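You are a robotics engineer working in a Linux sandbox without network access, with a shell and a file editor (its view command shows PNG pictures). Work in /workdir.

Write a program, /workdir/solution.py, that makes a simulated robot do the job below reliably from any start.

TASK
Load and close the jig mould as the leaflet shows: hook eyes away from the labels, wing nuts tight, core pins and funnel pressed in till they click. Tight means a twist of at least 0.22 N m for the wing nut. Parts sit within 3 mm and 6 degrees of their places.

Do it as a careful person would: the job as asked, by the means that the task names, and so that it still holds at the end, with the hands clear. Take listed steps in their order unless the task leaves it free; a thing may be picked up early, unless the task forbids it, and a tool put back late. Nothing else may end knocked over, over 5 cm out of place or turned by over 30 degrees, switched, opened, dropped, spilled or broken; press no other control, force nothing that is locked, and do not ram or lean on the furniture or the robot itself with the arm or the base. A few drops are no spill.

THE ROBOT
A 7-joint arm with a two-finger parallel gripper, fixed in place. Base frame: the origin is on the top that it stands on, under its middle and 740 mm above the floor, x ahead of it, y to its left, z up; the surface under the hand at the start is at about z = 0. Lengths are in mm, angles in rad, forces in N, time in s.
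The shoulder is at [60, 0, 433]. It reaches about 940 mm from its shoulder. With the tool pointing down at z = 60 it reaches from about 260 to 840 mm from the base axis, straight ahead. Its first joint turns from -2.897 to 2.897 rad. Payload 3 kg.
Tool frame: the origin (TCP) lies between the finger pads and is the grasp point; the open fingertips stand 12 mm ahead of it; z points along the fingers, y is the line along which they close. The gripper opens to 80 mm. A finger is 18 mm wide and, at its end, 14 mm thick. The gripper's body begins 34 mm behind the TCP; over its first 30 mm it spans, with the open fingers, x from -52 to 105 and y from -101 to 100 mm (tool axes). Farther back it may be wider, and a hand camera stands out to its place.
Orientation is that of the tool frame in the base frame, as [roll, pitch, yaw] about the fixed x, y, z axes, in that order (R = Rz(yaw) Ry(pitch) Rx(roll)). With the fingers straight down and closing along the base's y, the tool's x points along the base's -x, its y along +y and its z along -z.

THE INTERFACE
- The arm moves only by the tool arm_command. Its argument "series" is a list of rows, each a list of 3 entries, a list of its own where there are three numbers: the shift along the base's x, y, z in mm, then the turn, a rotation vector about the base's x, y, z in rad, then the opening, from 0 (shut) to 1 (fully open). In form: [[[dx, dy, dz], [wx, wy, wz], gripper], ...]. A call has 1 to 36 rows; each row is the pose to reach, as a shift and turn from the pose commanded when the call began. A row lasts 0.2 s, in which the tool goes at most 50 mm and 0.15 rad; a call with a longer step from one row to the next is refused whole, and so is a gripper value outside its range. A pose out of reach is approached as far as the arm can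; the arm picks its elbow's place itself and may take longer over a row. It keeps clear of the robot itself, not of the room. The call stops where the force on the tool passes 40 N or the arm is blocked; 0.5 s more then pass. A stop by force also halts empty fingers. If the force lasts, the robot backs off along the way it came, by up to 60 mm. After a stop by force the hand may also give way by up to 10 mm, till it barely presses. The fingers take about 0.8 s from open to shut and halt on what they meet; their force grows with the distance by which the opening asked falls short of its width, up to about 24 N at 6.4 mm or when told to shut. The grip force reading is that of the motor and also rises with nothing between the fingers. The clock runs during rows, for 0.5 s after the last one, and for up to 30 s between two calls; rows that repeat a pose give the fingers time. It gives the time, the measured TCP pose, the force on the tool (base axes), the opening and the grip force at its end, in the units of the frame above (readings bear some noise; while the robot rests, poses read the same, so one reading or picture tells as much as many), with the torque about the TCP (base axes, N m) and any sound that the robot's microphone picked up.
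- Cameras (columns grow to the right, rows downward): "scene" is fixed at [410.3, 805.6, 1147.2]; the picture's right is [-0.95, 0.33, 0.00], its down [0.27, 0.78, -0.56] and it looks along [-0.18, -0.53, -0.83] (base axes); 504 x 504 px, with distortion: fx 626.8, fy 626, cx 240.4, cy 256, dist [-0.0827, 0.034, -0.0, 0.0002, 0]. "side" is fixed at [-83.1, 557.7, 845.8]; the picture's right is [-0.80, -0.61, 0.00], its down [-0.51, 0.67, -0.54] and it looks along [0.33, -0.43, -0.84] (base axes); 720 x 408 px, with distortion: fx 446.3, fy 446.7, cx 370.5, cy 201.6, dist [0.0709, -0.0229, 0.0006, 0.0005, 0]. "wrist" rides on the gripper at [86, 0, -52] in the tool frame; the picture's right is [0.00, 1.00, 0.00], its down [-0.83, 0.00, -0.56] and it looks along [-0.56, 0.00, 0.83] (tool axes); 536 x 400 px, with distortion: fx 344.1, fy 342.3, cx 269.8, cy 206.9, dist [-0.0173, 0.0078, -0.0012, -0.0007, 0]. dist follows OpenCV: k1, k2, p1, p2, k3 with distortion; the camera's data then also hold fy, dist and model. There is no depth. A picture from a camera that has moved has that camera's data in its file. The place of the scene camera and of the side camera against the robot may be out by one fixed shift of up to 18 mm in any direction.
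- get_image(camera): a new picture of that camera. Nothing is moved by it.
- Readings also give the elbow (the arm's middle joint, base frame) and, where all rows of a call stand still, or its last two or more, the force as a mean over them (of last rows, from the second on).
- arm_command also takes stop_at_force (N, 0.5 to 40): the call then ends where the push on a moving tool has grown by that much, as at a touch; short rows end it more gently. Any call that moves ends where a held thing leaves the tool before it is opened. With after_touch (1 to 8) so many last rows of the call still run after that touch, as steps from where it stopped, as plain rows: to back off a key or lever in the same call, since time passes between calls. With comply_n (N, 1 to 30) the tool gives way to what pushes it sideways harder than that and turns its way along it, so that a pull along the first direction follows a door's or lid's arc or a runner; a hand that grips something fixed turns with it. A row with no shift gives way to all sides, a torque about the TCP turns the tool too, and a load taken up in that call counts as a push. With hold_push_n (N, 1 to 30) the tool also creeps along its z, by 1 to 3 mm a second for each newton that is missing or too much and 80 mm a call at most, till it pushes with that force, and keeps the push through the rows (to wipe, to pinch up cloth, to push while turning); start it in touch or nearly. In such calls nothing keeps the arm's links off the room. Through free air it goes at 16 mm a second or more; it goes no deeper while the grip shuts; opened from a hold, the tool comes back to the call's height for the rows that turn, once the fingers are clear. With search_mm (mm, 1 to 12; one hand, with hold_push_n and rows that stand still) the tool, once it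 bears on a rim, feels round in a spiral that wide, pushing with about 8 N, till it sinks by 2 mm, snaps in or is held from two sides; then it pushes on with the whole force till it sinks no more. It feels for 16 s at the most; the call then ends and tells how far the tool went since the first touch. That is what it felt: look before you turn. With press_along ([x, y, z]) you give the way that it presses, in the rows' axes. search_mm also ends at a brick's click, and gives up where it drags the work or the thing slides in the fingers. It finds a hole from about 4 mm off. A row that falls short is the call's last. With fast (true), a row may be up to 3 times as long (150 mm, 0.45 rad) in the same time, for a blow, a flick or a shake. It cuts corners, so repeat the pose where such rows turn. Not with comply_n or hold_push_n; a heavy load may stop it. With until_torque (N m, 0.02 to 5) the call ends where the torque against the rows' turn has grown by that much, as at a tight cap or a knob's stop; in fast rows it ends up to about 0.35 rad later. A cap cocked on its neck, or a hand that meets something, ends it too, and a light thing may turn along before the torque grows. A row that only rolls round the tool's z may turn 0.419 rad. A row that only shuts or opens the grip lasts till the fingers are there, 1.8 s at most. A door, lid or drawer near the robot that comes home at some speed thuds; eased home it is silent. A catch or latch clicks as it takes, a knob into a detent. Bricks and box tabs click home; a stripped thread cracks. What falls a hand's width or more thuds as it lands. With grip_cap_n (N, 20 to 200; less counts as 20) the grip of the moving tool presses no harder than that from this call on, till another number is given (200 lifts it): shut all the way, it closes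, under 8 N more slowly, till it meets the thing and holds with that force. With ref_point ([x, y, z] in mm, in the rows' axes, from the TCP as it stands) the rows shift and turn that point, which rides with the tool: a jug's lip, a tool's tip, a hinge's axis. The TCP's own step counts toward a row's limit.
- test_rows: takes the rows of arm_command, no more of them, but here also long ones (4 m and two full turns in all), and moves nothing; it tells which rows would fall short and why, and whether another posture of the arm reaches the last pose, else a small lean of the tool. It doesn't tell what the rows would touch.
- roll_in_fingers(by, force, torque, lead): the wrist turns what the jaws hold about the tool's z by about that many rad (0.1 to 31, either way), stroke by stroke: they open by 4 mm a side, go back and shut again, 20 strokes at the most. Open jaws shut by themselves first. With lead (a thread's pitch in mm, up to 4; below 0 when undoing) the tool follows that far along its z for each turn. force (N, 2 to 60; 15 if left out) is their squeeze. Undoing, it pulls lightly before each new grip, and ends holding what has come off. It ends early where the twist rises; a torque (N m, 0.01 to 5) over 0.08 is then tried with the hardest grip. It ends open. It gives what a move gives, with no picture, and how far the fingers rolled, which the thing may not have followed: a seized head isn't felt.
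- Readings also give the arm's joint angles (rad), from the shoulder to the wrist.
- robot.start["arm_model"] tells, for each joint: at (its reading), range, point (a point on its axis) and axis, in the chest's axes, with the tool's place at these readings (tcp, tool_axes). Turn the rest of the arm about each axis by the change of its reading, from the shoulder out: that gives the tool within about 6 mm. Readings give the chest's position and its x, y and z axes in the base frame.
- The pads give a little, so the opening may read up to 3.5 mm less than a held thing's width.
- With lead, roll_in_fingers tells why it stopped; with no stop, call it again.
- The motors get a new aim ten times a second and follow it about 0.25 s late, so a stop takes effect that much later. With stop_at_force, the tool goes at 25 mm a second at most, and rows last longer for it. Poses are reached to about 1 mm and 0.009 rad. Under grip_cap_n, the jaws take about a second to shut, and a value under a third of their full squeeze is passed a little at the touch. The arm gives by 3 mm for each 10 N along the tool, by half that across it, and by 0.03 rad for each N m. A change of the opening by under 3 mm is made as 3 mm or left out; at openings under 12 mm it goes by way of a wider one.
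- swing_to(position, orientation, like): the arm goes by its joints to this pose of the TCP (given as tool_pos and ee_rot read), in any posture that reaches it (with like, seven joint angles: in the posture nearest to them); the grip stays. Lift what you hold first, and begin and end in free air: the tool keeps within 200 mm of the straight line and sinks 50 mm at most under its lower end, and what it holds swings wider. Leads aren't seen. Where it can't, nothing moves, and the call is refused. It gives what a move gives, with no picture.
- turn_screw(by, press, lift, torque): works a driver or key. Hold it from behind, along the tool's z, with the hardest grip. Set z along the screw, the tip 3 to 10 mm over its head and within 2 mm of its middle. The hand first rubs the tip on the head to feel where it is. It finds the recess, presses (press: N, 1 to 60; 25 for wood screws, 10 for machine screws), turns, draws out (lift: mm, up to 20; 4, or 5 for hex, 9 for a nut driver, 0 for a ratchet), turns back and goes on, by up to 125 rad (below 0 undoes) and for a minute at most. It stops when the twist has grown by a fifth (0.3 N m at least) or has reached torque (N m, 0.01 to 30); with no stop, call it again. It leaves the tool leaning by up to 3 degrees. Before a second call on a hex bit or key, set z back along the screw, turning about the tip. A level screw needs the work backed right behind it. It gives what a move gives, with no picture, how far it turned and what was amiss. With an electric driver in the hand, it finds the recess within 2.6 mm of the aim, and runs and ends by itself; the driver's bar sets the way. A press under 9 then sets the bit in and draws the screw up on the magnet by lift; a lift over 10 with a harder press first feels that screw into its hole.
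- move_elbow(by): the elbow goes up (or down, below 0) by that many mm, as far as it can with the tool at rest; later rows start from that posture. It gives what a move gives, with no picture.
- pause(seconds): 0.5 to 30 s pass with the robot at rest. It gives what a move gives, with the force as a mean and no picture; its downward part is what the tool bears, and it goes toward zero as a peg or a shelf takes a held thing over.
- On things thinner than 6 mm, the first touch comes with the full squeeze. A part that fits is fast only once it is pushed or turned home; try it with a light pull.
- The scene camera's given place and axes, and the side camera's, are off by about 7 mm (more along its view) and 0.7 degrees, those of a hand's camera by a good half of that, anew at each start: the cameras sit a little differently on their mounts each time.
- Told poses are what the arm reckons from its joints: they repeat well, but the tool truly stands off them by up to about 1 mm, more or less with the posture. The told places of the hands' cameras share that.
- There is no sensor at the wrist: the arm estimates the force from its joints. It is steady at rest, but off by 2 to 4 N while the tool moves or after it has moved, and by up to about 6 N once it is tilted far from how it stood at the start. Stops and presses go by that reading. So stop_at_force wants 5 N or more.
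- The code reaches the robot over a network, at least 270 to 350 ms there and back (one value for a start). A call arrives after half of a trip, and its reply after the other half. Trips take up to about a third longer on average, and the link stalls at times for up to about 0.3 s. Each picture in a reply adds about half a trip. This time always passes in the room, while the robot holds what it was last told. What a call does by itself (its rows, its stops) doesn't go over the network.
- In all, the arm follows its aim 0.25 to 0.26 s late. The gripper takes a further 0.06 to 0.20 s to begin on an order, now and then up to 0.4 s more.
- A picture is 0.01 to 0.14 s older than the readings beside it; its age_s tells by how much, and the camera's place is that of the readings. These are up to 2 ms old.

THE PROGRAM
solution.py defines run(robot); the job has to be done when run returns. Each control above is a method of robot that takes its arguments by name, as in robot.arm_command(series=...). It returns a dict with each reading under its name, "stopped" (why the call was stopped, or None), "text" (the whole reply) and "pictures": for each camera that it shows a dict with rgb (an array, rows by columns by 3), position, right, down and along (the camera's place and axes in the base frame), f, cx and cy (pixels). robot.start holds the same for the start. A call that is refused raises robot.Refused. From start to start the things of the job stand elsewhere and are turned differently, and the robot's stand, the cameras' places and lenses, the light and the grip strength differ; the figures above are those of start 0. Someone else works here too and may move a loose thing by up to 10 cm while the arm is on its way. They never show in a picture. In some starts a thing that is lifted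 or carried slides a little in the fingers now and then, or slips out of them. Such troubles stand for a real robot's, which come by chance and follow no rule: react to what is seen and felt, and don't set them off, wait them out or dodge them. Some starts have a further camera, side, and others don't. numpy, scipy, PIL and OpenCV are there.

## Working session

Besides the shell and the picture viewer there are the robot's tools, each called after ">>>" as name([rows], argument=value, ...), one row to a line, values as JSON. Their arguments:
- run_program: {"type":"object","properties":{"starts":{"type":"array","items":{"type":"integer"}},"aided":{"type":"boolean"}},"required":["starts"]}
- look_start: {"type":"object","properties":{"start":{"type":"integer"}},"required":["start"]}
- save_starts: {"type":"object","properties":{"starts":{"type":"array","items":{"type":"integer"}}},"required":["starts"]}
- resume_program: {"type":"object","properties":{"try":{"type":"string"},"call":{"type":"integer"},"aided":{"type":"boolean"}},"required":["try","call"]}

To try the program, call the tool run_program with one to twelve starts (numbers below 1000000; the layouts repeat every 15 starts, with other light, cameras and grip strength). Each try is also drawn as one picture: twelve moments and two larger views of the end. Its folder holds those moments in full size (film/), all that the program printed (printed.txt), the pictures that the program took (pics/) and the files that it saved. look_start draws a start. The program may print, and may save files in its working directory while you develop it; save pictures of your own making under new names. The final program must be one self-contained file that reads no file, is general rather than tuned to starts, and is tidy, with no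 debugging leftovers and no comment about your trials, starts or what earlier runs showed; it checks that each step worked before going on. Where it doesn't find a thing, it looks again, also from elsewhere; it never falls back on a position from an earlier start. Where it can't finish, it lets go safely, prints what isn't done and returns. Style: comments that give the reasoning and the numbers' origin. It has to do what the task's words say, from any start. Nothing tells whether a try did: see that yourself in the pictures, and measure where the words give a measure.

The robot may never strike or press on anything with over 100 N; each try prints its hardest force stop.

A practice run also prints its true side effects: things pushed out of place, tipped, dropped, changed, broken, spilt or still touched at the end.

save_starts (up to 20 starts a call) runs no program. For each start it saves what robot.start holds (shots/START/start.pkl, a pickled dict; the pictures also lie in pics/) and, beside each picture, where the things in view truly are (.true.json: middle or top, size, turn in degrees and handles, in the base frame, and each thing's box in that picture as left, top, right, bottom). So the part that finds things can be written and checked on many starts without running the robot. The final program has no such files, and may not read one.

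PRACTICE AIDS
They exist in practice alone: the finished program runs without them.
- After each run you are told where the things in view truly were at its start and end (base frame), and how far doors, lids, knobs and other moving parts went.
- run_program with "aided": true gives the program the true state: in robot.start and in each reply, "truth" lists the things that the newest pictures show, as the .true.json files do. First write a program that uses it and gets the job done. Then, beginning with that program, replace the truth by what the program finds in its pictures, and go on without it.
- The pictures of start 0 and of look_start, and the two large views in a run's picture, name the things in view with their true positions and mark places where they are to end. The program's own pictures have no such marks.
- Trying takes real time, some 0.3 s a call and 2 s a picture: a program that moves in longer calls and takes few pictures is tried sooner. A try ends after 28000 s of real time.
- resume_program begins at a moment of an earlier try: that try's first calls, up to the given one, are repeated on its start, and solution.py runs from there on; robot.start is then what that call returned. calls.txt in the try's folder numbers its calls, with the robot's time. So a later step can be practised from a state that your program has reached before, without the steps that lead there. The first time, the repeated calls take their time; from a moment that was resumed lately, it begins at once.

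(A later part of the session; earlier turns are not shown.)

```bash
cd /workdir && cat src/d_arm.py
```

```text
# ----------------------------------------------------------------------------------------------
# The arm
# ----------------------------------------------------------------------------------------------

class Chain:
    """The arm's joints. The controller follows a path with the least joint motion, and so does this."""

    def __init__(self, start):
        model, chest = start["arm_model"], np.array(start["chest position"])
        self.zero = np.array(model["at"])
        self.low, self.high = np.array(model["range"]).T
        self.points, self.axes = np.array(model["point"]) + chest, unit(model["axis"])
        self.tcp, self.tool = np.array(model["tcp"]) + chest, np.array(model["tool_axes"]).T

    def forward(self, joints):
        """For each posture: the tool's place and axes, the Jacobian (m, rad) and the joints' places."""
        rotation, shift = np.tile(np.eye(3), (len(joints), 1, 1)), np.zeros((len(joints), 3))
        points, axes = [], []
        for point, axis, angle in zip(self.points, self.axes, (joints - self.zero).T):
            points.append(rotation @ point + shift)
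            axes.append(rotation @ axis)
            rotation = rotation @ Rotation.from_rotvec(angle[:, None] * axis).as_matrix()
            shift = points[-1] - rotation @ point
        tcp, points, axes = rotation @ self.tcp + shift, np.stack(points, 1), np.stack(axes, 1)
        jacobian = np.concatenate([np.cross(axes, tcp[:, None] - points) / 1000, axes], 2).transpose(0, 2, 1)
        return tcp, rotation @ self.tool, jacobian, points

    def follow(self, joints, path):
        """The postures at the path's end and the worst strain on the way, for each first posture."""
        joints = np.atleast_2d(joints).astype(float)
        worst = np.zeros(len(joints))
        for place in path:
            for _ in range(3):
                tcp, rotation, jacobian, points = self.forward(joints)
                spin = Rotation.from_matrix(place[:3, :3] @ rotation.transpose(0, 2, 1)).as_rotvec()
                error = np.c_[(place[:3, 3] - tcp) / 1000, spin]
                across = jacobian.transpose(0, 2, 1)
                joints = joints + (across @ np.linalg.solve(jacobian @ across + 1e-4 * np.eye(6), error[..., None]))[..., 0]
            worst = np.maximum(worst, self.strain(joints, points) + 9 * (np.abs(error).max(1) > 0.015))
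        return joints, worst

    def strain(self, joints, points):
        """0 for an easy posture, 1 and more with a joint at its end or the elbow swung down low."""
        room = np.minimum(joints - self.low, self.high - joints) - 0.03
        wanted = np.array([0.4, 0.3, 0.4, 0.15, 0.3, 0.2, 0.4])
        return np.maximum((1 - room / wanted).clip(0).max(1) ** 2, (620 - points[:, 3, 2]).clip(0) ** 2 / 220 ** 2)

    def alternatives(self, joints, place):
        """Two chains of postures, one each way, that leave the tool where it is."""
        postures = np.array([joints, joints], float)
        way = np.array([[1.0], [-1.0]]) * np.linalg.svd(self.forward(postures[:1])[2])[2][0, -1]
        chains, alive = ([], []), [True, True]
        limit = max(1, self.follow(joints, [place])[1][0])
        for _ in range(40):
            free = np.linalg.svd(self.forward(postures)[2])[2][:, -1]
            way = free * np.sign((free * way).sum(1, keepdims=True))
            postures, strain = self.follow(postures + 0.15 * way, [place])
            for side in (0, 1):
                alive[side] = alive[side] and strain[side] < limit
                if alive[side]:
                    chains[side].append(postures[side])
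        return chains


class Arm:
    """Moves the tool. Every move counts from where the tool is measured to be."""

    def __init__(self, robot):
        self.robot, self.chain, self.reading = robot, Chain(robot.start), robot.start
        self.opening = min(80.0, self.width)
        self.clicked = False  # whether the microphone has heard something snap in
        self.error = np.zeros(3)  # of the told place, up to 1 mm; the latest picture's data tell it

    @property
    def place(self):
        result = pose(*self.reading["tool_pos"] + self.error)
        result[:3, :3] = Rotation.from_euler("xyz", self.reading["ee_rot"]).as_matrix()
        return result

    @property
    def height(self):
        return self.place[2, 3]

    @property
    def width(self):
        return self.reading["width"]

    @property
    def joints(self):
        return np.array(self.reading["joint angles"])

    def rows(self, poses):
        rows, start, last = [], self.place, np.zeros(3)
        for place in poses:
            spin = turn_between(start, place)
            last = min((spin, spin - 2 * PI * unit(spin)), key=lambda v: np.linalg.norm(v - last))
            shift = place[:3, 3] - start[:3, 3]
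            shift = np.round(shift) if place is poses[-1] else shift  # the arm moves in whole millimetres
            rows.append([shift.tolist(), last.tolist(), self.opening / 80])
        return rows

    def command(self, poses, **options):
        """One call with a row for each pose. Tells whether it was stopped."""
        self.reading = self.robot.arm_command(series=self.rows(poses), **options)
        self.clicked |= any(sound in self.reading["text"].partition("heard")[2] for sound in ("snap", "click"))
        return bool(self.reading["stopped"])

    def reaches(self, path):
        """Ask the robot whether it can follow the path from where it stands."""
        poses = between(self.place, path, 45)
        stride = len(poses) // 36 + 1
        reply = self.robot.test_rows(series=self.rows(poses[::-stride][::-1]))
        return "would fall short" not in reply["text"]

    def go(self, *path, step=40):
        """Move through free air, step mm in each row of 0.2 s."""
        poses = between(self.place, path, step)
        for first in range(0, len(poses), 22):  # 22 rows stay under half a turn
            part = poses[first:first + 22]
            stopped = self.command(part)
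            if not stopped and distance(self.place, part[-1]) > 2:  # the arm had been sprung by a push
                stopped = self.command(between(self.place, part[-1:], step)[:22])
            if stopped:
                raise Trouble("the arm " + self.reading["stopped"].partition(";")[0])
            if distance(self.place, part[-1]) > 4:
                raise FellShort("the arm did not get there")

    def rise(self, z, step=20):
        """Go straight up; where the reach ends, go on aslant towards the middle of the arm's range."""
        if self.height < z - 1:
            try:
                self.go(at_height(self.place, z), step=step)
            except FellShort:
                radius, azimuth = to_polar(self.place)[:2]
                aside = 45 * np.sign(450 - radius) * np.array([np.cos(azimuth), np.sin(azimuth)])
                self.go(shifted(at_height(self.place, z), *aside), step=step)
            except Trouble:  # a jolt in leaving a part: it counts only if a slow move is stopped too
                if self.lower(min(z, self.height + 10), force=12):
                    raise
                self.go(at_height(self.place, z), step=step)

    def trim(self, goal):
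        """Correct the pose, unless it is within half of the arm's steps of 1 mm and 0.0087 rad."""
        spin = np.round(0.95 * turn_between(self.place, goal) / 0.0087) * 0.0087
        if not spin.any() and np.abs(goal - self.place)[:3, 3].max() < 0.56:
            return False
        trimmed = turn(spin) @ self.place
        trimmed[:3, 3] = goal[:3, 3]
        self.go(trimmed, step=10)
        return True

    def feel(self, goal, step=1.6, force=6):
        """Go straight to the goal unless something is touched, and tell whether it was.

        A touch on something rigid peaks at about 14 N for each mm of the row's length.
        """
        poses = between(self.place, [goal], step)
        return any(self.command(poses[first:first + 36], stop_at_force=force) for first in range(0, len(poses), 36))

    def lower(self, z, step=1.6, force=6):
        return self.feel(at_height(self.place, z), step, force)

    def press(self, force, rows, path=(), **options):
        """Push downwards with that force for so many rows, then along the path."""
        self.command([self.place] * rows + list(path), hold_push_n=force, press_along=[0, 0, -1], **options)

    def bear_down(self, force, rows):
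        """Build the push up by 6 N at a time.

        The hand creeps the faster the more force is missing, and so strikes hard where a tight part gives way.
        """
        for stage in np.arange(force, 9, -6)[::-1]:
            self.press(float(stage), rows if stage == force else 2)
            if self.reading["stopped"]:
                return

    def ease(self):
        """Take the push off slowly, so that nothing springs: the arm gives 0.3 mm for each newton."""
        if self.reading["force"][2] > 5:
            self.command(between(self.place, [shifted(self.place, z=0.3 * (self.reading["force"][2] - 2))], 2))

    def grip(self, opening):
        self.opening = float(np.clip(opening, 0, 80))
        self.command([self.place])
        return self.width

    def swing(self, postures):
        """Go through other postures at the same tool pose, in steps that keep the tool within 5 mm."""
        position, angles = list(self.reading["tool_pos"]), list(self.reading["ee_rot"])
        for posture in postures[::-5][::-1]:
            try:
                self.reading = self.robot.swing_to(position=position, orientation=angles, like=posture.tolist())
            except self.robot.Refused:
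                return

    def relax(self):
        """With a joint at its end, take an easier posture at the same tool pose."""
        def strain(postures):
            return self.chain.follow(postures, [self.place])[1][0]

        if strain(self.joints) > 0.85:
            swings = [chain[:k + 1] for chain in self.chain.alternatives(self.joints, self.place) for k in range(len(chain))]
            self.swing(min(swings, key=lambda swing: strain(swing[-1]) + 0.02 * len(swing), default=[]))

    def routes(self, start, joints, goal, then, clear):
        """Ways from start to goal after which the poses `then` are in reach, the easiest first.

        Each is (cost, first leg, change of posture, second leg, last posture). Close to its column the
        arm must hold its wrist outwards, far away inwards; about 350 mm out the forearm is upright and
        either is possible, so the posture is changed there.
        """
        here, there = to_polar(start), to_polar(goal)
        rest = between(goal, then, 40)
        found = []

        def leg(a, b):
            """Close to the column the hand has no room to turn: it then goes straight out and straight in."""
            corners = [a, *(np.r_[max(end[0], 280), end[1:]] for end in (a, b)), b]
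            ways = arc(a, b), [place for ends in zip(corners, corners[1:]) for place in arc(*ends)]
            return next((way for way in ways if clear(way)), None)

        for way in (0, 1):
            change = wrapped(there[3] - here[3])
            there[3] = here[3] + change - way * 2 * PI * np.sign(change)
            effort = 0.05 * abs(there[3] - here[3])
            direct = leg(here, there)
            if direct:
                end, strain = self.chain.follow(joints, direct + rest)
                found.append((strain[0] + effort, strain[0], direct, [], [], end[0]))
                if found[-1][0] < 0.3:
                    break
            for radius in (350, 270):
                middle = np.r_[radius, (here + there)[1:4] / 2, 0, 0]
                first, second = leg(here, middle), leg(middle, there)
                if not first or not second:
                    continue
                halfway, first_strain = self.chain.follow(joints, first)
                if first_strain[0] >= 1:
                    continue
                chains = self.chain.alternatives(halfway[0], first[-1])
                swings = [[]] + [chain[:k + 1] for chain in chains for k in range(1, len(chain), 2)]
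                ends, strains = self.chain.follow([(swing or halfway)[-1] for swing in swings], second + rest)
                for swing, end, strain in zip(swings, ends, np.maximum(strains, first_strain[0])):
                    found.append((strain + effort + 0.15 + 0.01 * len(swing), strain, first, swing, second, end))
        # The last joint's range is lopsided: with the fifth wound the other way, little of it is left.
        found.sort(key=lambda route: route[0] + 0.2 * max(0, route[-1][4] - 0.5))
        return [route[:1] + route[2:] for route in found if route[1] < 1]

    def change_posture(self, goal, then, clear):
        """Take a posture from which a route leads to the goal. Tells whether there was one."""
        chains = self.chain.alternatives(self.joints, self.place)
        swings = [chain[:len(chain) * share // 4] for share in (1, 2, 3) for chain in chains if len(chain) > 3]
        swing = next((swing for swing in swings if self.routes(self.place, swing[-1], goal, then, clear)), [])
        self.swing(swing)
        return bool(swing)

    def travel(self, goal, then, clear, step=40):
        """Take the easiest route that the robot itself finds in reach; plan anew if it ends in a poor posture."""
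        changed = False
        for _ in range(4):
            self.relax()
            routes = self.routes(self.place, self.joints, goal, then, clear)[:6]
            route = next((route for route in routes if self.reaches(route[1] + ([] if route[2] else route[3] + list(then)))), None)
            if route is None:
                if changed or not clear([goal]) or not self.change_posture(goal, then, clear):
                    break
                changed = True
                continue
            _, first, swing, second, _ = route
            try:
                self.go(*first, step=step)
                self.swing(swing)
                if not swing or self.reaches(second + list(then)):
                    self.go(*second, step=step)
                    if not then or self.reaches(then):
                        return
            except FellShort:
                continue
        raise NoWay("no way to that pose")
```

```bash
cd /workdir && cat src/e_bench.py
```

```text
# ----------------------------------------------------------------------------------------------
# What stands where
# ----------------------------------------------------------------------------------------------

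# The wrist camera's told pose on the hand: it looks 0.597 rad away from the fingers' direction.
TOLD_MOUNT = pose(86.2, 0, -51.9) @ turn([0, -0.597, 0]) @ pose(yaw=PI / 2)
# The hand behind the fingers: its body in two steps, the box on its back, the camera and the wrist.
HAND = boxes((-22, 22, -101, 101, -60, -34), (-32, 32, -101, 101, -100, -50), (-52, -28, -17, 17, -78, -44),
             (22, 105, -16, 16, -66, -34), (-46, 46, -46, 46, -220, -100))
# The robot's own plate, which hangs over the table, and its column with the 30 mm that the controller keeps.
STAND = boxes((-200, 149, -130, 220, 75, 100), (-10, 162, -60, 60, 115, 430), (-10, 135, -100, 100, 115, 430))
CARRY = 115  # at this height every load passes over the studs and nuts, and the arm still reaches its own foot


def finger_boxes(opening, tip=12):
    return np.vstack([boxes((-9, 9, *sorted((side * opening / 2, side * (opening / 2 + out))), z0, z1))
                      for side in (-1, 1) for out, z0, z1 in ((14.5, -6, tip), (20, -16, -6), (27, -34, -16))])


def raised(place):
    """The tool pose at the carrying height, or higher where it leans so that the camera hangs low."""
    return at_height(place, max(CARRY, 90 + place[2, 3] - lowest(place, HAND)))


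class Thing:
    """Something on the table. Once it is in the mould, `seat` is its pose in the mould's frame.

    A `fallen` part may lie anyhow; while it is `astray`, its place is only where it was last known.
    """

    def __init__(self, name, shape, place):
        self.name, self.shape, self.place, self.home = name, shape, place, place
        self.seat, self.fallen, self.astray = None, False, False
        self.parted = None  # where the hand last let go of it
        self.trials = 0  # how often it was sought since it was last picked up

    @property
    def middle(self):
        return apply(self.place, self.shape.middle)


class Bench:
    """The things on the table as the camera has found them, and what the hand holds."""

    def __init__(self, robot, arm):
        self.robot, self.arm, self.mount, self.wood = robot, arm, TOLD_MOUNT, None
        self.things, self.views, self.mould, self.held, self.in_hand = [], [], None, None, None
        self.ghosts = []  # places at which a fallen part seemed to lie, but the fingers found nothing
        self.strangers = np.zeros((0, 4, 3))  # boxes round whatever else stands near

    def look(self, without=None):
        picture = self.robot.get_image(camera="wrist")["pictures"]["wrist"]
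        camera = pose(*picture["position"])
        camera[:3, :3] = Rotation.from_matrix(np.array([picture[axis] for axis in ("right", "down", "along")]).T).as_matrix()
        tool = camera @ inverse(TOLD_MOUNT)
        self.arm.error = tool[:3, 3] - self.arm.reading["tool_pos"]
        if self.held:
            self.held.place = tool @ self.in_hand
        return View(picture, tool, self.arm.width, self.mount, self.wood, self.located(without))

    def located(self, *but):
        return [thing for thing in self.things if not thing.astray and thing not in but]

    def loose(self, name):
        return [thing for thing in self.things if thing.name == name and thing.seat is None]

    def seated(self, name=None):
        return [thing for thing in self.things if thing.seat is not None and name in (None, thing.name)]

    def seat(self, thing, seat):
        thing.seat, thing.place = seat, self.mould.place @ seat

    # --- room for the hand

    def obstacles(self, *but):
        return np.vstack([STAND] + [moved(thing.place, thing.shape.boxes) for thing in self.located(self.held, *but)])

    def clear(self, path):
        """Whether the hand and its load pass everything that is known by 2 mm or more."""
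        solids = [HAND, finger_boxes(self.arm.width)] + ([moved(self.in_hand, self.held.shape.boxes)] if self.held else [])
        solids, obstacles = np.vstack(solids), self.obstacles()
        return all(gap(moved(place, solids), obstacles) > 2 for place in between(path[0], path, 25))

    def travel(self, goal, then=()):
        self.arm.travel(goal, then, self.clear, 30 if self.held else 40)

    def travel_over(self, thing):
        """Stand above a part in the mould, with the fingers closing along the mould or as nearly so as may be."""
        self.arm.rise(CARRY)
        overs = [hand(*thing.middle[:2], CARRY, yaw_of(self.mould.place) + half + aside)
                 for aside in (0, 0.5, -0.5) for half in (-PI / 2, PI / 2)]
        for over in sorted(overs[:2], key=lambda over: np.linalg.norm(turn_between(self.arm.place, over))) + overs[2:]:
            with contextlib.suppress(NoWay):
                return self.travel(over)
        raise NoWay(f"no way to look at the {thing.name}")

    def free_spots(self):
        """The roomiest spots that are in easy reach and so near the things' first places that the table is known there."""
        homes = np.array([thing.home[:2, 3] for thing in self.things if thing.shape is not LEAFLET])
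        solids, azimuth = np.vstack([self.obstacles(), self.strangers]), to_polar(self.mould.place)[1]
        spots = [from_polar([radius, azimuth + aside, 0, 0, 0, 0])[:2, 3] for radius in range(320, 561, 40)
                 for aside in np.arange(-1.5, 1.5, 0.1)]
        rated = [(min(130, gap(boxes((x - 1, x + 1, y - 1, y + 1, 0, 20)), solids)) - 0.03 * distance(pose(x, y), self.arm.place), x, y)
                 for x, y in spots if np.linalg.norm(homes - (x, y), axis=1).min() < 120]
        return [(x, y) for room, x, y in sorted(rated, reverse=True)[:8] if room > 40]

    # --- looking round

    def look_down_at(self, x, y):
        """A picture of that spot from 330 mm, above the leaflets; None if the arm cannot get there.

        The camera looks straight down, except far out, where the arm's reach ends.
        """
        radius, azimuth = to_polar(pose(x, y))[:2]
        for lean in np.clip((820 - radius) / 300, 0, 1) * np.array([0.597, 0.3, 0]):
            camera = hand(0, 0, 330, 0, lean) @ TOLD_MOUNT
            ahead = camera[0, 3] - camera[2, 3] * camera[0, 2] / camera[2, 2]
            try:
                self.climb()
                self.travel(from_polar([max(radius, 315) - ahead, azimuth, 330, azimuth, 0, lean]))
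                return self.look()
            except NoWay:
                continue
        return None

    def climb(self):
        """Come up to the height of the survey, away from the column and from the leaflet."""
        azimuth = to_polar(self.arm.place)[1]
        for aside in (0, 0.4, -0.4, 0.8, -0.8):
            goal = from_polar([350, azimuth + aside, CARRY, azimuth + aside, 0, 0])
            if self.arm.height < 250 and self.clear([goal, at_height(goal, 330)]):
                with contextlib.suppress(NoWay):
                    self.travel(goal, [at_height(goal, 330)])
                    self.arm.go(at_height(goal, 330))
        self.arm.rise(330, 40)

    def descend(self):
        """Come down to the carrying height where there is room."""
        azimuth = to_polar(self.mould.place)[1]
        for aside in (0, 0.4, -0.4, 0.8, -0.8):
            goal = from_polar([350, azimuth + aside, CARRY, azimuth + aside, 0, 0])
            if self.clear([at_height(goal, 330), goal]) and gap(moved(goal, HAND), self.strangers) > 30:
                with contextlib.suppress(NoWay):
                    self.travel(at_height(goal, 300), [goal])
                    return self.arm.go(goal)
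        raise Trouble("no room to bring the hand down")

    def views_of(self, spots):
        """Pictures of the spots, taken in one sweep round the robot from its nearer end."""
        spots = sorted(spots, key=lambda spot: to_polar(pose(*spot))[1])
        ends = [abs(to_polar(pose(*spot))[1] - to_polar(self.arm.place)[1]) for spot in (spots[0], spots[-1])]
        views = [self.look_down_at(*spot) for spot in (spots if ends[0] <= ends[1] else spots[::-1])]
        return [view for view in views if view]

    def views_round(self, spot):
        """Up to three pictures of a spot from close by, each from another side."""
        views, arm = [], self.arm
        radius, azimuth = to_polar(pose(*spot[:2]))[:2]
        yaws = list(yaw_of(arm.place) + np.arange(0, 2 * PI, PI / 4))
        while yaws and len(views) < 3:
            yaws.sort(key=lambda yaw: abs(wrapped(yaw - yaw_of(arm.place))))
            with contextlib.suppress(NoWay):
                self.travel(from_polar([np.clip(radius, 225, 720), azimuth, CARRY + 25, yaws.pop(0), 0, 0]))
                views.append(self.look())
        return views

    def sightings(self, kind, views):
        """The poses at which the views show a kind of thing that is not yet known, the surest first."""
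        found, height = [], kind.height
        for view in views:
            eye = view.camera[:3, 3]
            for score, place in view.search(kind, height, view.middle(), 380):
                top = apply(place, kind.rings[0][1].mean(0))
                behind = (eye + (top - eye) * (eye[2] + 2) / (eye[2] - top[2]))[None]
                taller = [thing for thing in self.located() if thing.place[2, 3] + thing.shape.top > height + 3
                          and not (thing.shape is HOLDER and kind.shape in IN_HOLES)]
                if not any(thing.shape.hides(apply(inverse(thing.place), behind), apply(inverse(thing.place), eye), 2)[0]
                           for thing in taller):
                    found.append((score, place))
        # What stands at the height that was assumed is seen at the same place from elsewhere.
        ranked = [(score + 0.3 * max([other for other, there in found if there is not place and distance(there, place) < 4],
                                     default=0), place) for score, place in found if score > 0.48 and to_polar(place)[0] < 880]
        places = []
        for _, place in sorted(ranked, key=lambda sighting: -sighting[0]):
            if all(distance(place, other) > 18 for other in places + [thing.place for thing in self.loose(kind.name)]):
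                places.append(place)
        return places

    def enter(self, wanted, views):
        """Add the things that the views show, up to the wanted numbers. Tells whether all are known."""
        for name, count in wanted.items():
            missing = count - len(self.loose(name))
            if missing > 0:
                self.things += [Thing(name, KINDS[name].shape, place) for place in self.sightings(KINDS[name], views)[:missing]]
        return all(len(self.loose(name)) == count for name, count in wanted.items())

    def find_mould(self):
        """Look round the robot till the mould's base is seen, and calibrate the camera on the way."""
        views = []
        for radius, degrees in ((320, (-90, -55, -20, 15, 50)), (580, range(-100, 61, 27)), (380, (-160, -125, 85, 120, 155))):
            views += self.views_of([AXIS + radius * np.array([np.cos(a), np.sin(a)]) for a in np.radians(degrees)])
            # Most of what is seen is the table's top; all tints are judged against its colour.
            self.wood = np.median([chroma(view.image[::4, ::4]) for view in views], (0, 1, 2))
            for view in views:
                view.wood = self.wood
            self.mount = calibrate(views, TOLD_MOUNT)
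            if self.enter({"mould base": 1}, views):
                self.mould = self.things[0]
                return views
        raise Trouble("the mould's base was not found")

    def find_mould_again(self):
        """Seek the mould round its last place, by its cover once that is on."""
        top = self.uppermost()
        for x, y in ((0, 0), (0, 90), (-110, 40), (110, 40)):
            view = self.look_down_at(*apply(self.mould.place, (x, y, 0))[:2])
            if view is None:
                continue
            if self.fit_mould(view) > 0.4:
                return
            view.things = []
            for score, place in view.search(KINDS[top.name], top.place[2, 3], top.place[:2, 3], 150)[:1]:
                if score > 0.35:
                    self.move_mould(at_height(place, 0))
                    self.mould.home = self.mould.place
                    return
        raise Trouble("the mould was not found again")

    def survey(self, wanted):
        """Find the wanted loose things anew: round the mould first, then further out, then by the robot."""
        first = self.mould is None
        views = self.find_mould() if first else self.find_mould_again() or []
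        former = [thing for name in wanted for thing in self.loose(name) if thing.astray or not thing.fallen]
        self.things = [thing for thing in self.things if thing not in former]
        rounds = [[(-290, -60), (-290, 120), (0, 190), (280, 100), (280, -60)],
                  [(-430, -150), (-450, 50), (-330, 270), (-130, 60), (130, 60), (330, 270), (450, 50), (430, -170)]]
        for spots in rounds:
            views += self.views_of(apply(self.mould.place, [(*spot, 0) for spot in spots])[:, :2])
            if first and spots is rounds[0]:
                self.mount = calibrate(views, self.mount, [(BASE, self.mould.place)])
                self.enter({"leaflet": 1}, views)
            if self.enter(wanted, views):
                break
        self.views = views
        self.enter_rack(views)
        self.enter_holder()
        # What is no longer found may have been knocked over; it is sought from close by when its turn comes.
        for thing in sorted(former, key=lambda old: -min([distance(old.place, new.place) for new in self.loose(old.name)], default=0)):
            if len(self.loose(thing.name)) < wanted[thing.name]:
                self.things.append(thing)
                self.lose(thing)
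        if first:
            self.enter_strangers(views)
        self.descend()

    def enter_holder(self):
        """The pins wait in a row along one side of their holder, the funnel on the other."""
        pins, funnels = ([thing.place[:2, 3] for thing in self.loose(name) if not thing.fallen] for name in ("core pin", "funnel"))
        if len(pins) == 4 and funnels:
            middle = np.mean(pins, 0)
            along, across = np.linalg.svd(pins - middle)[2]
            place = pose(*middle + across * np.dot(funnels[0] - middle, across) / 2, 0, np.arctan2(along[1], along[0]))
            self.things = [thing for thing in self.things if thing.shape is not HOLDER] + [Thing("holder", HOLDER, place)]

    def enter_rack(self, views):
        """The hooks' rack lies under any hook that waits, in one of four ways."""
        hooks = [hook for hook in self.loose("hook") if not hook.fallen]
        places = [at_height(hook.place @ pose(-x), 0) for hook in hooks[:1] for x in POCKETS]
        fits = [(support * len(view.visible_edges(RACK, place)), place) for view in views for guess in places
                for place, support in [view.fit(RACK, guess, [3, 3, 0, 0, 0, 0.03])]]
        if fits:
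            place = max(fits, key=lambda fit: fit[0])[1]
            if not self.loose("rack"):
                self.things.append(Thing("rack", RACK, place))
            self.loose("rack")[0].place = place

    def enter_strangers(self, views):
        """Put boxes round the spots near the parts through which no view sees the table's wood."""
        parts = np.array([thing.place[:2, 3] for thing in self.things if thing.name != "leaflet"])
        spots = dots(*(np.arange(low - 200, high + 200, 15) for low, high in zip(parts.min(0), parts.max(0))), 0)
        spots = spots[np.linalg.norm(spots[:, None, :2] - parts, axis=2).min(1) < 200]
        for middle, *edges in self.obstacles():
            flat = np.array([edge * (1, 1, 0) for edge in edges if np.hypot(*edge[:2]) > 1])
            along = np.abs((spots - middle) @ unit(flat).T) - np.linalg.norm(flat, axis=1)
            spots = spots[along.max(1) > 45]
        heights = np.zeros(len(spots))
        standing = np.ones(len(spots), bool)
        for z in (10, 50, 90, 130):
            shown, free = np.zeros(len(spots), bool), np.zeros(len(spots), bool)
            for view in views:
                shows = view.shows(spots + (0, 0, z))
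                shown |= shows
                free |= shows & (view.likeness(("wood", ring(4, z)), np.c_[spots, heights * 0]) > 0.3)
            standing &= ~free & (shown | (z > 10))
            heights[standing] = z + 30
        self.strangers = boxes(*[(x - 8, x + 8, y - 8, y + 8, 0, top) for (x, y, _), top in zip(spots, heights) if top])

    # --- parts that have fallen

    def lose(self, thing):
        if thing is self.held:
            thing.place, self.held = self.arm.place @ self.in_hand, None
        if thing.parted is None:
            thing.parted = thing.middle
        thing.seat, thing.fallen, thing.astray = None, True, True

    def refute(self, thing):
        """Note that the fallen part could not be taken where it seemed to lie."""
        self.ghosts.append(thing.middle)
        self.lose(thing)

    def find_again(self, thing, seat):
        """Seek a part that has gone astray: where it was last, and round about unless it is plainly there."""
        self.arm.rise(CARRY)
        self.arm.grip(80)
        spots = [thing.parted, *(thing.parted + ring(135, 0, count=6))]
        score, place = 0.2, None
        for spot in [thing.middle] + spots[int(np.hypot(*(thing.middle - thing.parted)[:2]) < 40):]:
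            views = self.views_round(spot)
            if self.back_in_hole(thing, views):
                thing.place, thing.fallen, thing.astray = thing.home, False, False
                return
            in_seat = [self.mould.place @ seat @ pose(z=up) for up in (0, 3, 6, 9)]
            for sighting in seek_fallen(thing.name, views, spot, 85, in_seat) if len(views) > 1 else ():
                if sighting[0] > score and self.may_lie(thing, sighting[1]):
                    score, place = sighting
            if score > (0.48 if FALLEN[thing.name][0] == "pale" else 0.85):  # no mere likeness scores so high
                break
        if place is None:
            raise Lost(f"the {thing.name} was not found again")
        thing.place, thing.astray = place, False

    def back_in_hole(self, thing, views):
        """Whether two views show the part standing in the holder as it did at first."""
        return thing.shape in IN_HOLES and sum(
            score > 0.45 and distance(place, thing.home) < 4 for view in views
            for score, place in view.search(KINDS[thing.name], thing.home[2, 3], thing.home[:2, 3], 5, most=1)) > 1

    def may_lie(self, thing, place):
        """Whether a sighting can be the part: it is no other one, and none that was tried in vain."""
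        middle = apply(place, thing.shape.middle)
        for other in self.located():
            if other.shape in (thing.shape, DOWEL, PIN, NUT) and np.hypot(*(other.middle - middle)[:2]) < 6 \
                    and abs(other.middle - middle)[2] < other.shape.size + 2:
                return False
        # A pin on its head looks much like one that stands in a hole.
        holes = [thing.home, *(self.mould.place @ pose(x + PIN_X, PIN_Y) for x in POCKETS)]
        if thing.shape is PIN and place[2, 2] > 0.8 and all(np.hypot(*(hole - place)[:2, 3]) > 4 for hole in holes):
            return False
        return sum(np.linalg.norm(middle - ghost) < 6 for ghost in self.ghosts) < 3

    # --- measuring from close by

    def measure(self, thing, reach=12):
        """Measure a loose thing anew. Tells whether it is still within reach of where it was."""
        view, twist = self.look(without=thing), 0.3 * bool(KINDS[thing.name].period)
        if thing.fallen:
            if view.shown(thing.shape, thing.place) < 0.7:  # it lies behind something
                return True
            score, place = refine(thing.name, thing.place, [view], [1, 1, 0, 0, 0, 1 / thing.shape.size])
            found = score > 0.15
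        else:
            place, support = view.locate(thing.shape, thing.place, reach, twist, [3, 3, 0, 0, 0, twist / 4])
            found = support > (0.3 if distance(place, thing.place) < 2 else 0.45)  # in the shade its edges are faint
        if found:
            thing.place = place
        return found

    def follow(self, thing, riders, reach):
        """Measure a thing that is slid about, and move what lies on it along."""
        self.arm.grip(80)
        place, support = self.look(without=thing).locate(thing.shape, thing.place, reach, reach / 50, [2, 2, 0, 0, 0, 0.03])
        if support < 0.3:
            raise Lost(f"the {thing.name} is not where it was")
        if thing.shape is RACK:  # its long rails do not show a shift along them
            place = place @ pose(-(inverse(thing.place) @ place)[0, 3])
        for member in (*riders, thing):
            member.place = place @ inverse(thing.place) @ member.place

    def measure_mould(self, view, reach=20):
        """Measure the mould anew. Tells whether it is still within reach of where it was."""
        before, top = self.mould.place, self.uppermost()
        if self.fit_mould(view) > 0.4:
            return True
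        place, _ = view.locate(top.shape, top.place, reach, 0.1, [2, 2, 0, 0, 0, 0.03], top)
        self.move_mould(at_height(place, before[2, 3]))
        if self.fit_mould(view) > 0.45:
            return True
        self.move_mould(before)
        return False

    def uppermost(self):
        return (self.seated("cover") or [self.mould])[0]

    def fit_mould(self, view):
        """Fit the base together with all that is seated in it, and give the share of edges explained."""
        start = self.mould.place
        members = [(self.mould, np.eye(4))] + [(thing, thing.seat) for thing in self.seated() if thing.shape in (COVER, INSERT)]
        sights = [(view, thing.shape, lambda change, seat=seat: adjusted(start, change) @ seat, thing) for thing, seat in members]
        change, support = fit_edges(sights, [3, 3, 0.6, 0.003, 0.003, 0.02], (7, 5, 3, 2, 1.5, 1.5))
        counts = [len(view.visible_edges(shape, placing(change), but)) for _, shape, placing, but in sights]
        support = np.dot(support, counts) / max(sum(counts), 1)
        if support > 0.4:
            self.move_mould(adjusted(start, change))
        return support

    def move_mould(self, place):
        """It stands on the table, whose height the arm knows to about 1 mm."""
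        self.mould.place = pose(*place[:2, 3], np.clip(place[2, 3], -1.2, 1.2), yaw_of(place))
        for thing in self.seated():
            thing.place = self.mould.place @ thing.seat

    def measure_held(self, view):
        """Find the load's pose in the hand, and give the share of its edges that is explained.

        It is taken to be where it was, unless a slide or a turn between the pads fits clearly better.
        """
        thing = self.held

        def fitted(start, doubt):
            sight = view, thing.shape, lambda change: adjusted(view.tool, change) @ start, thing
            change, support = fit_edges([sight], doubt, (4, 2.5, 1.5, 1.5))
            return support[0], adjusted(np.eye(4), change) @ start

        def oddness(in_hand):
            """A part seen end on looks alike when it is turned and when it is shifted; the lesser move is believed."""
            return 0.01 * distance(in_hand, self.in_hand) + 0.6 * np.linalg.norm(turn_between(in_hand, self.in_hand))

        support, in_hand = fitted(self.in_hand, [0.6, 0.3, 0.4, 0.008, 0.012, 0.008])
        slides = np.array([pose(x, 0, z) @ turn([0, pitch, 0]) @ self.in_hand for x in np.arange(-16, 16.1)
                           for z in np.arange(-5, 14.1) for pitch in np.arange(-0.42, 0.43, 0.07)])
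        edges = view.visible_edges(thing.shape, thing.place, thing)
        if len(edges) < 6:
            return 0.0
        scores = view.agreement(edges[::len(edges) // 90 + 1], view.tool @ slides, 1.5).reshape(-1, 13)
        level = slides.reshape(-1, 13, 4, 4)[np.argsort(-scores[:, 6])[:9:3], 6]
        merit = support - oddness(in_hand) + 0.06
        for slide in (*level, *slides[np.argsort(-scores.ravel())[:40:8]]):
            other_support, other = fitted(slide, [1.5, 0.3, 1.5, 0.01, 0.04, 0.01])
            # A slide along the line of sight hardly shows, so a better fit is no evidence of one.
            pixels = view.project(edges, view.tool @ np.array([self.in_hand, other]))[0]
            if other_support - oddness(other) > merit and np.linalg.norm(pixels[0] - pixels[1], axis=1).mean() > 3:
                merit, support, in_hand = other_support - oddness(other), other_support, other
        self.in_hand, thing.place = in_hand, view.tool @ in_hand
        return support
```

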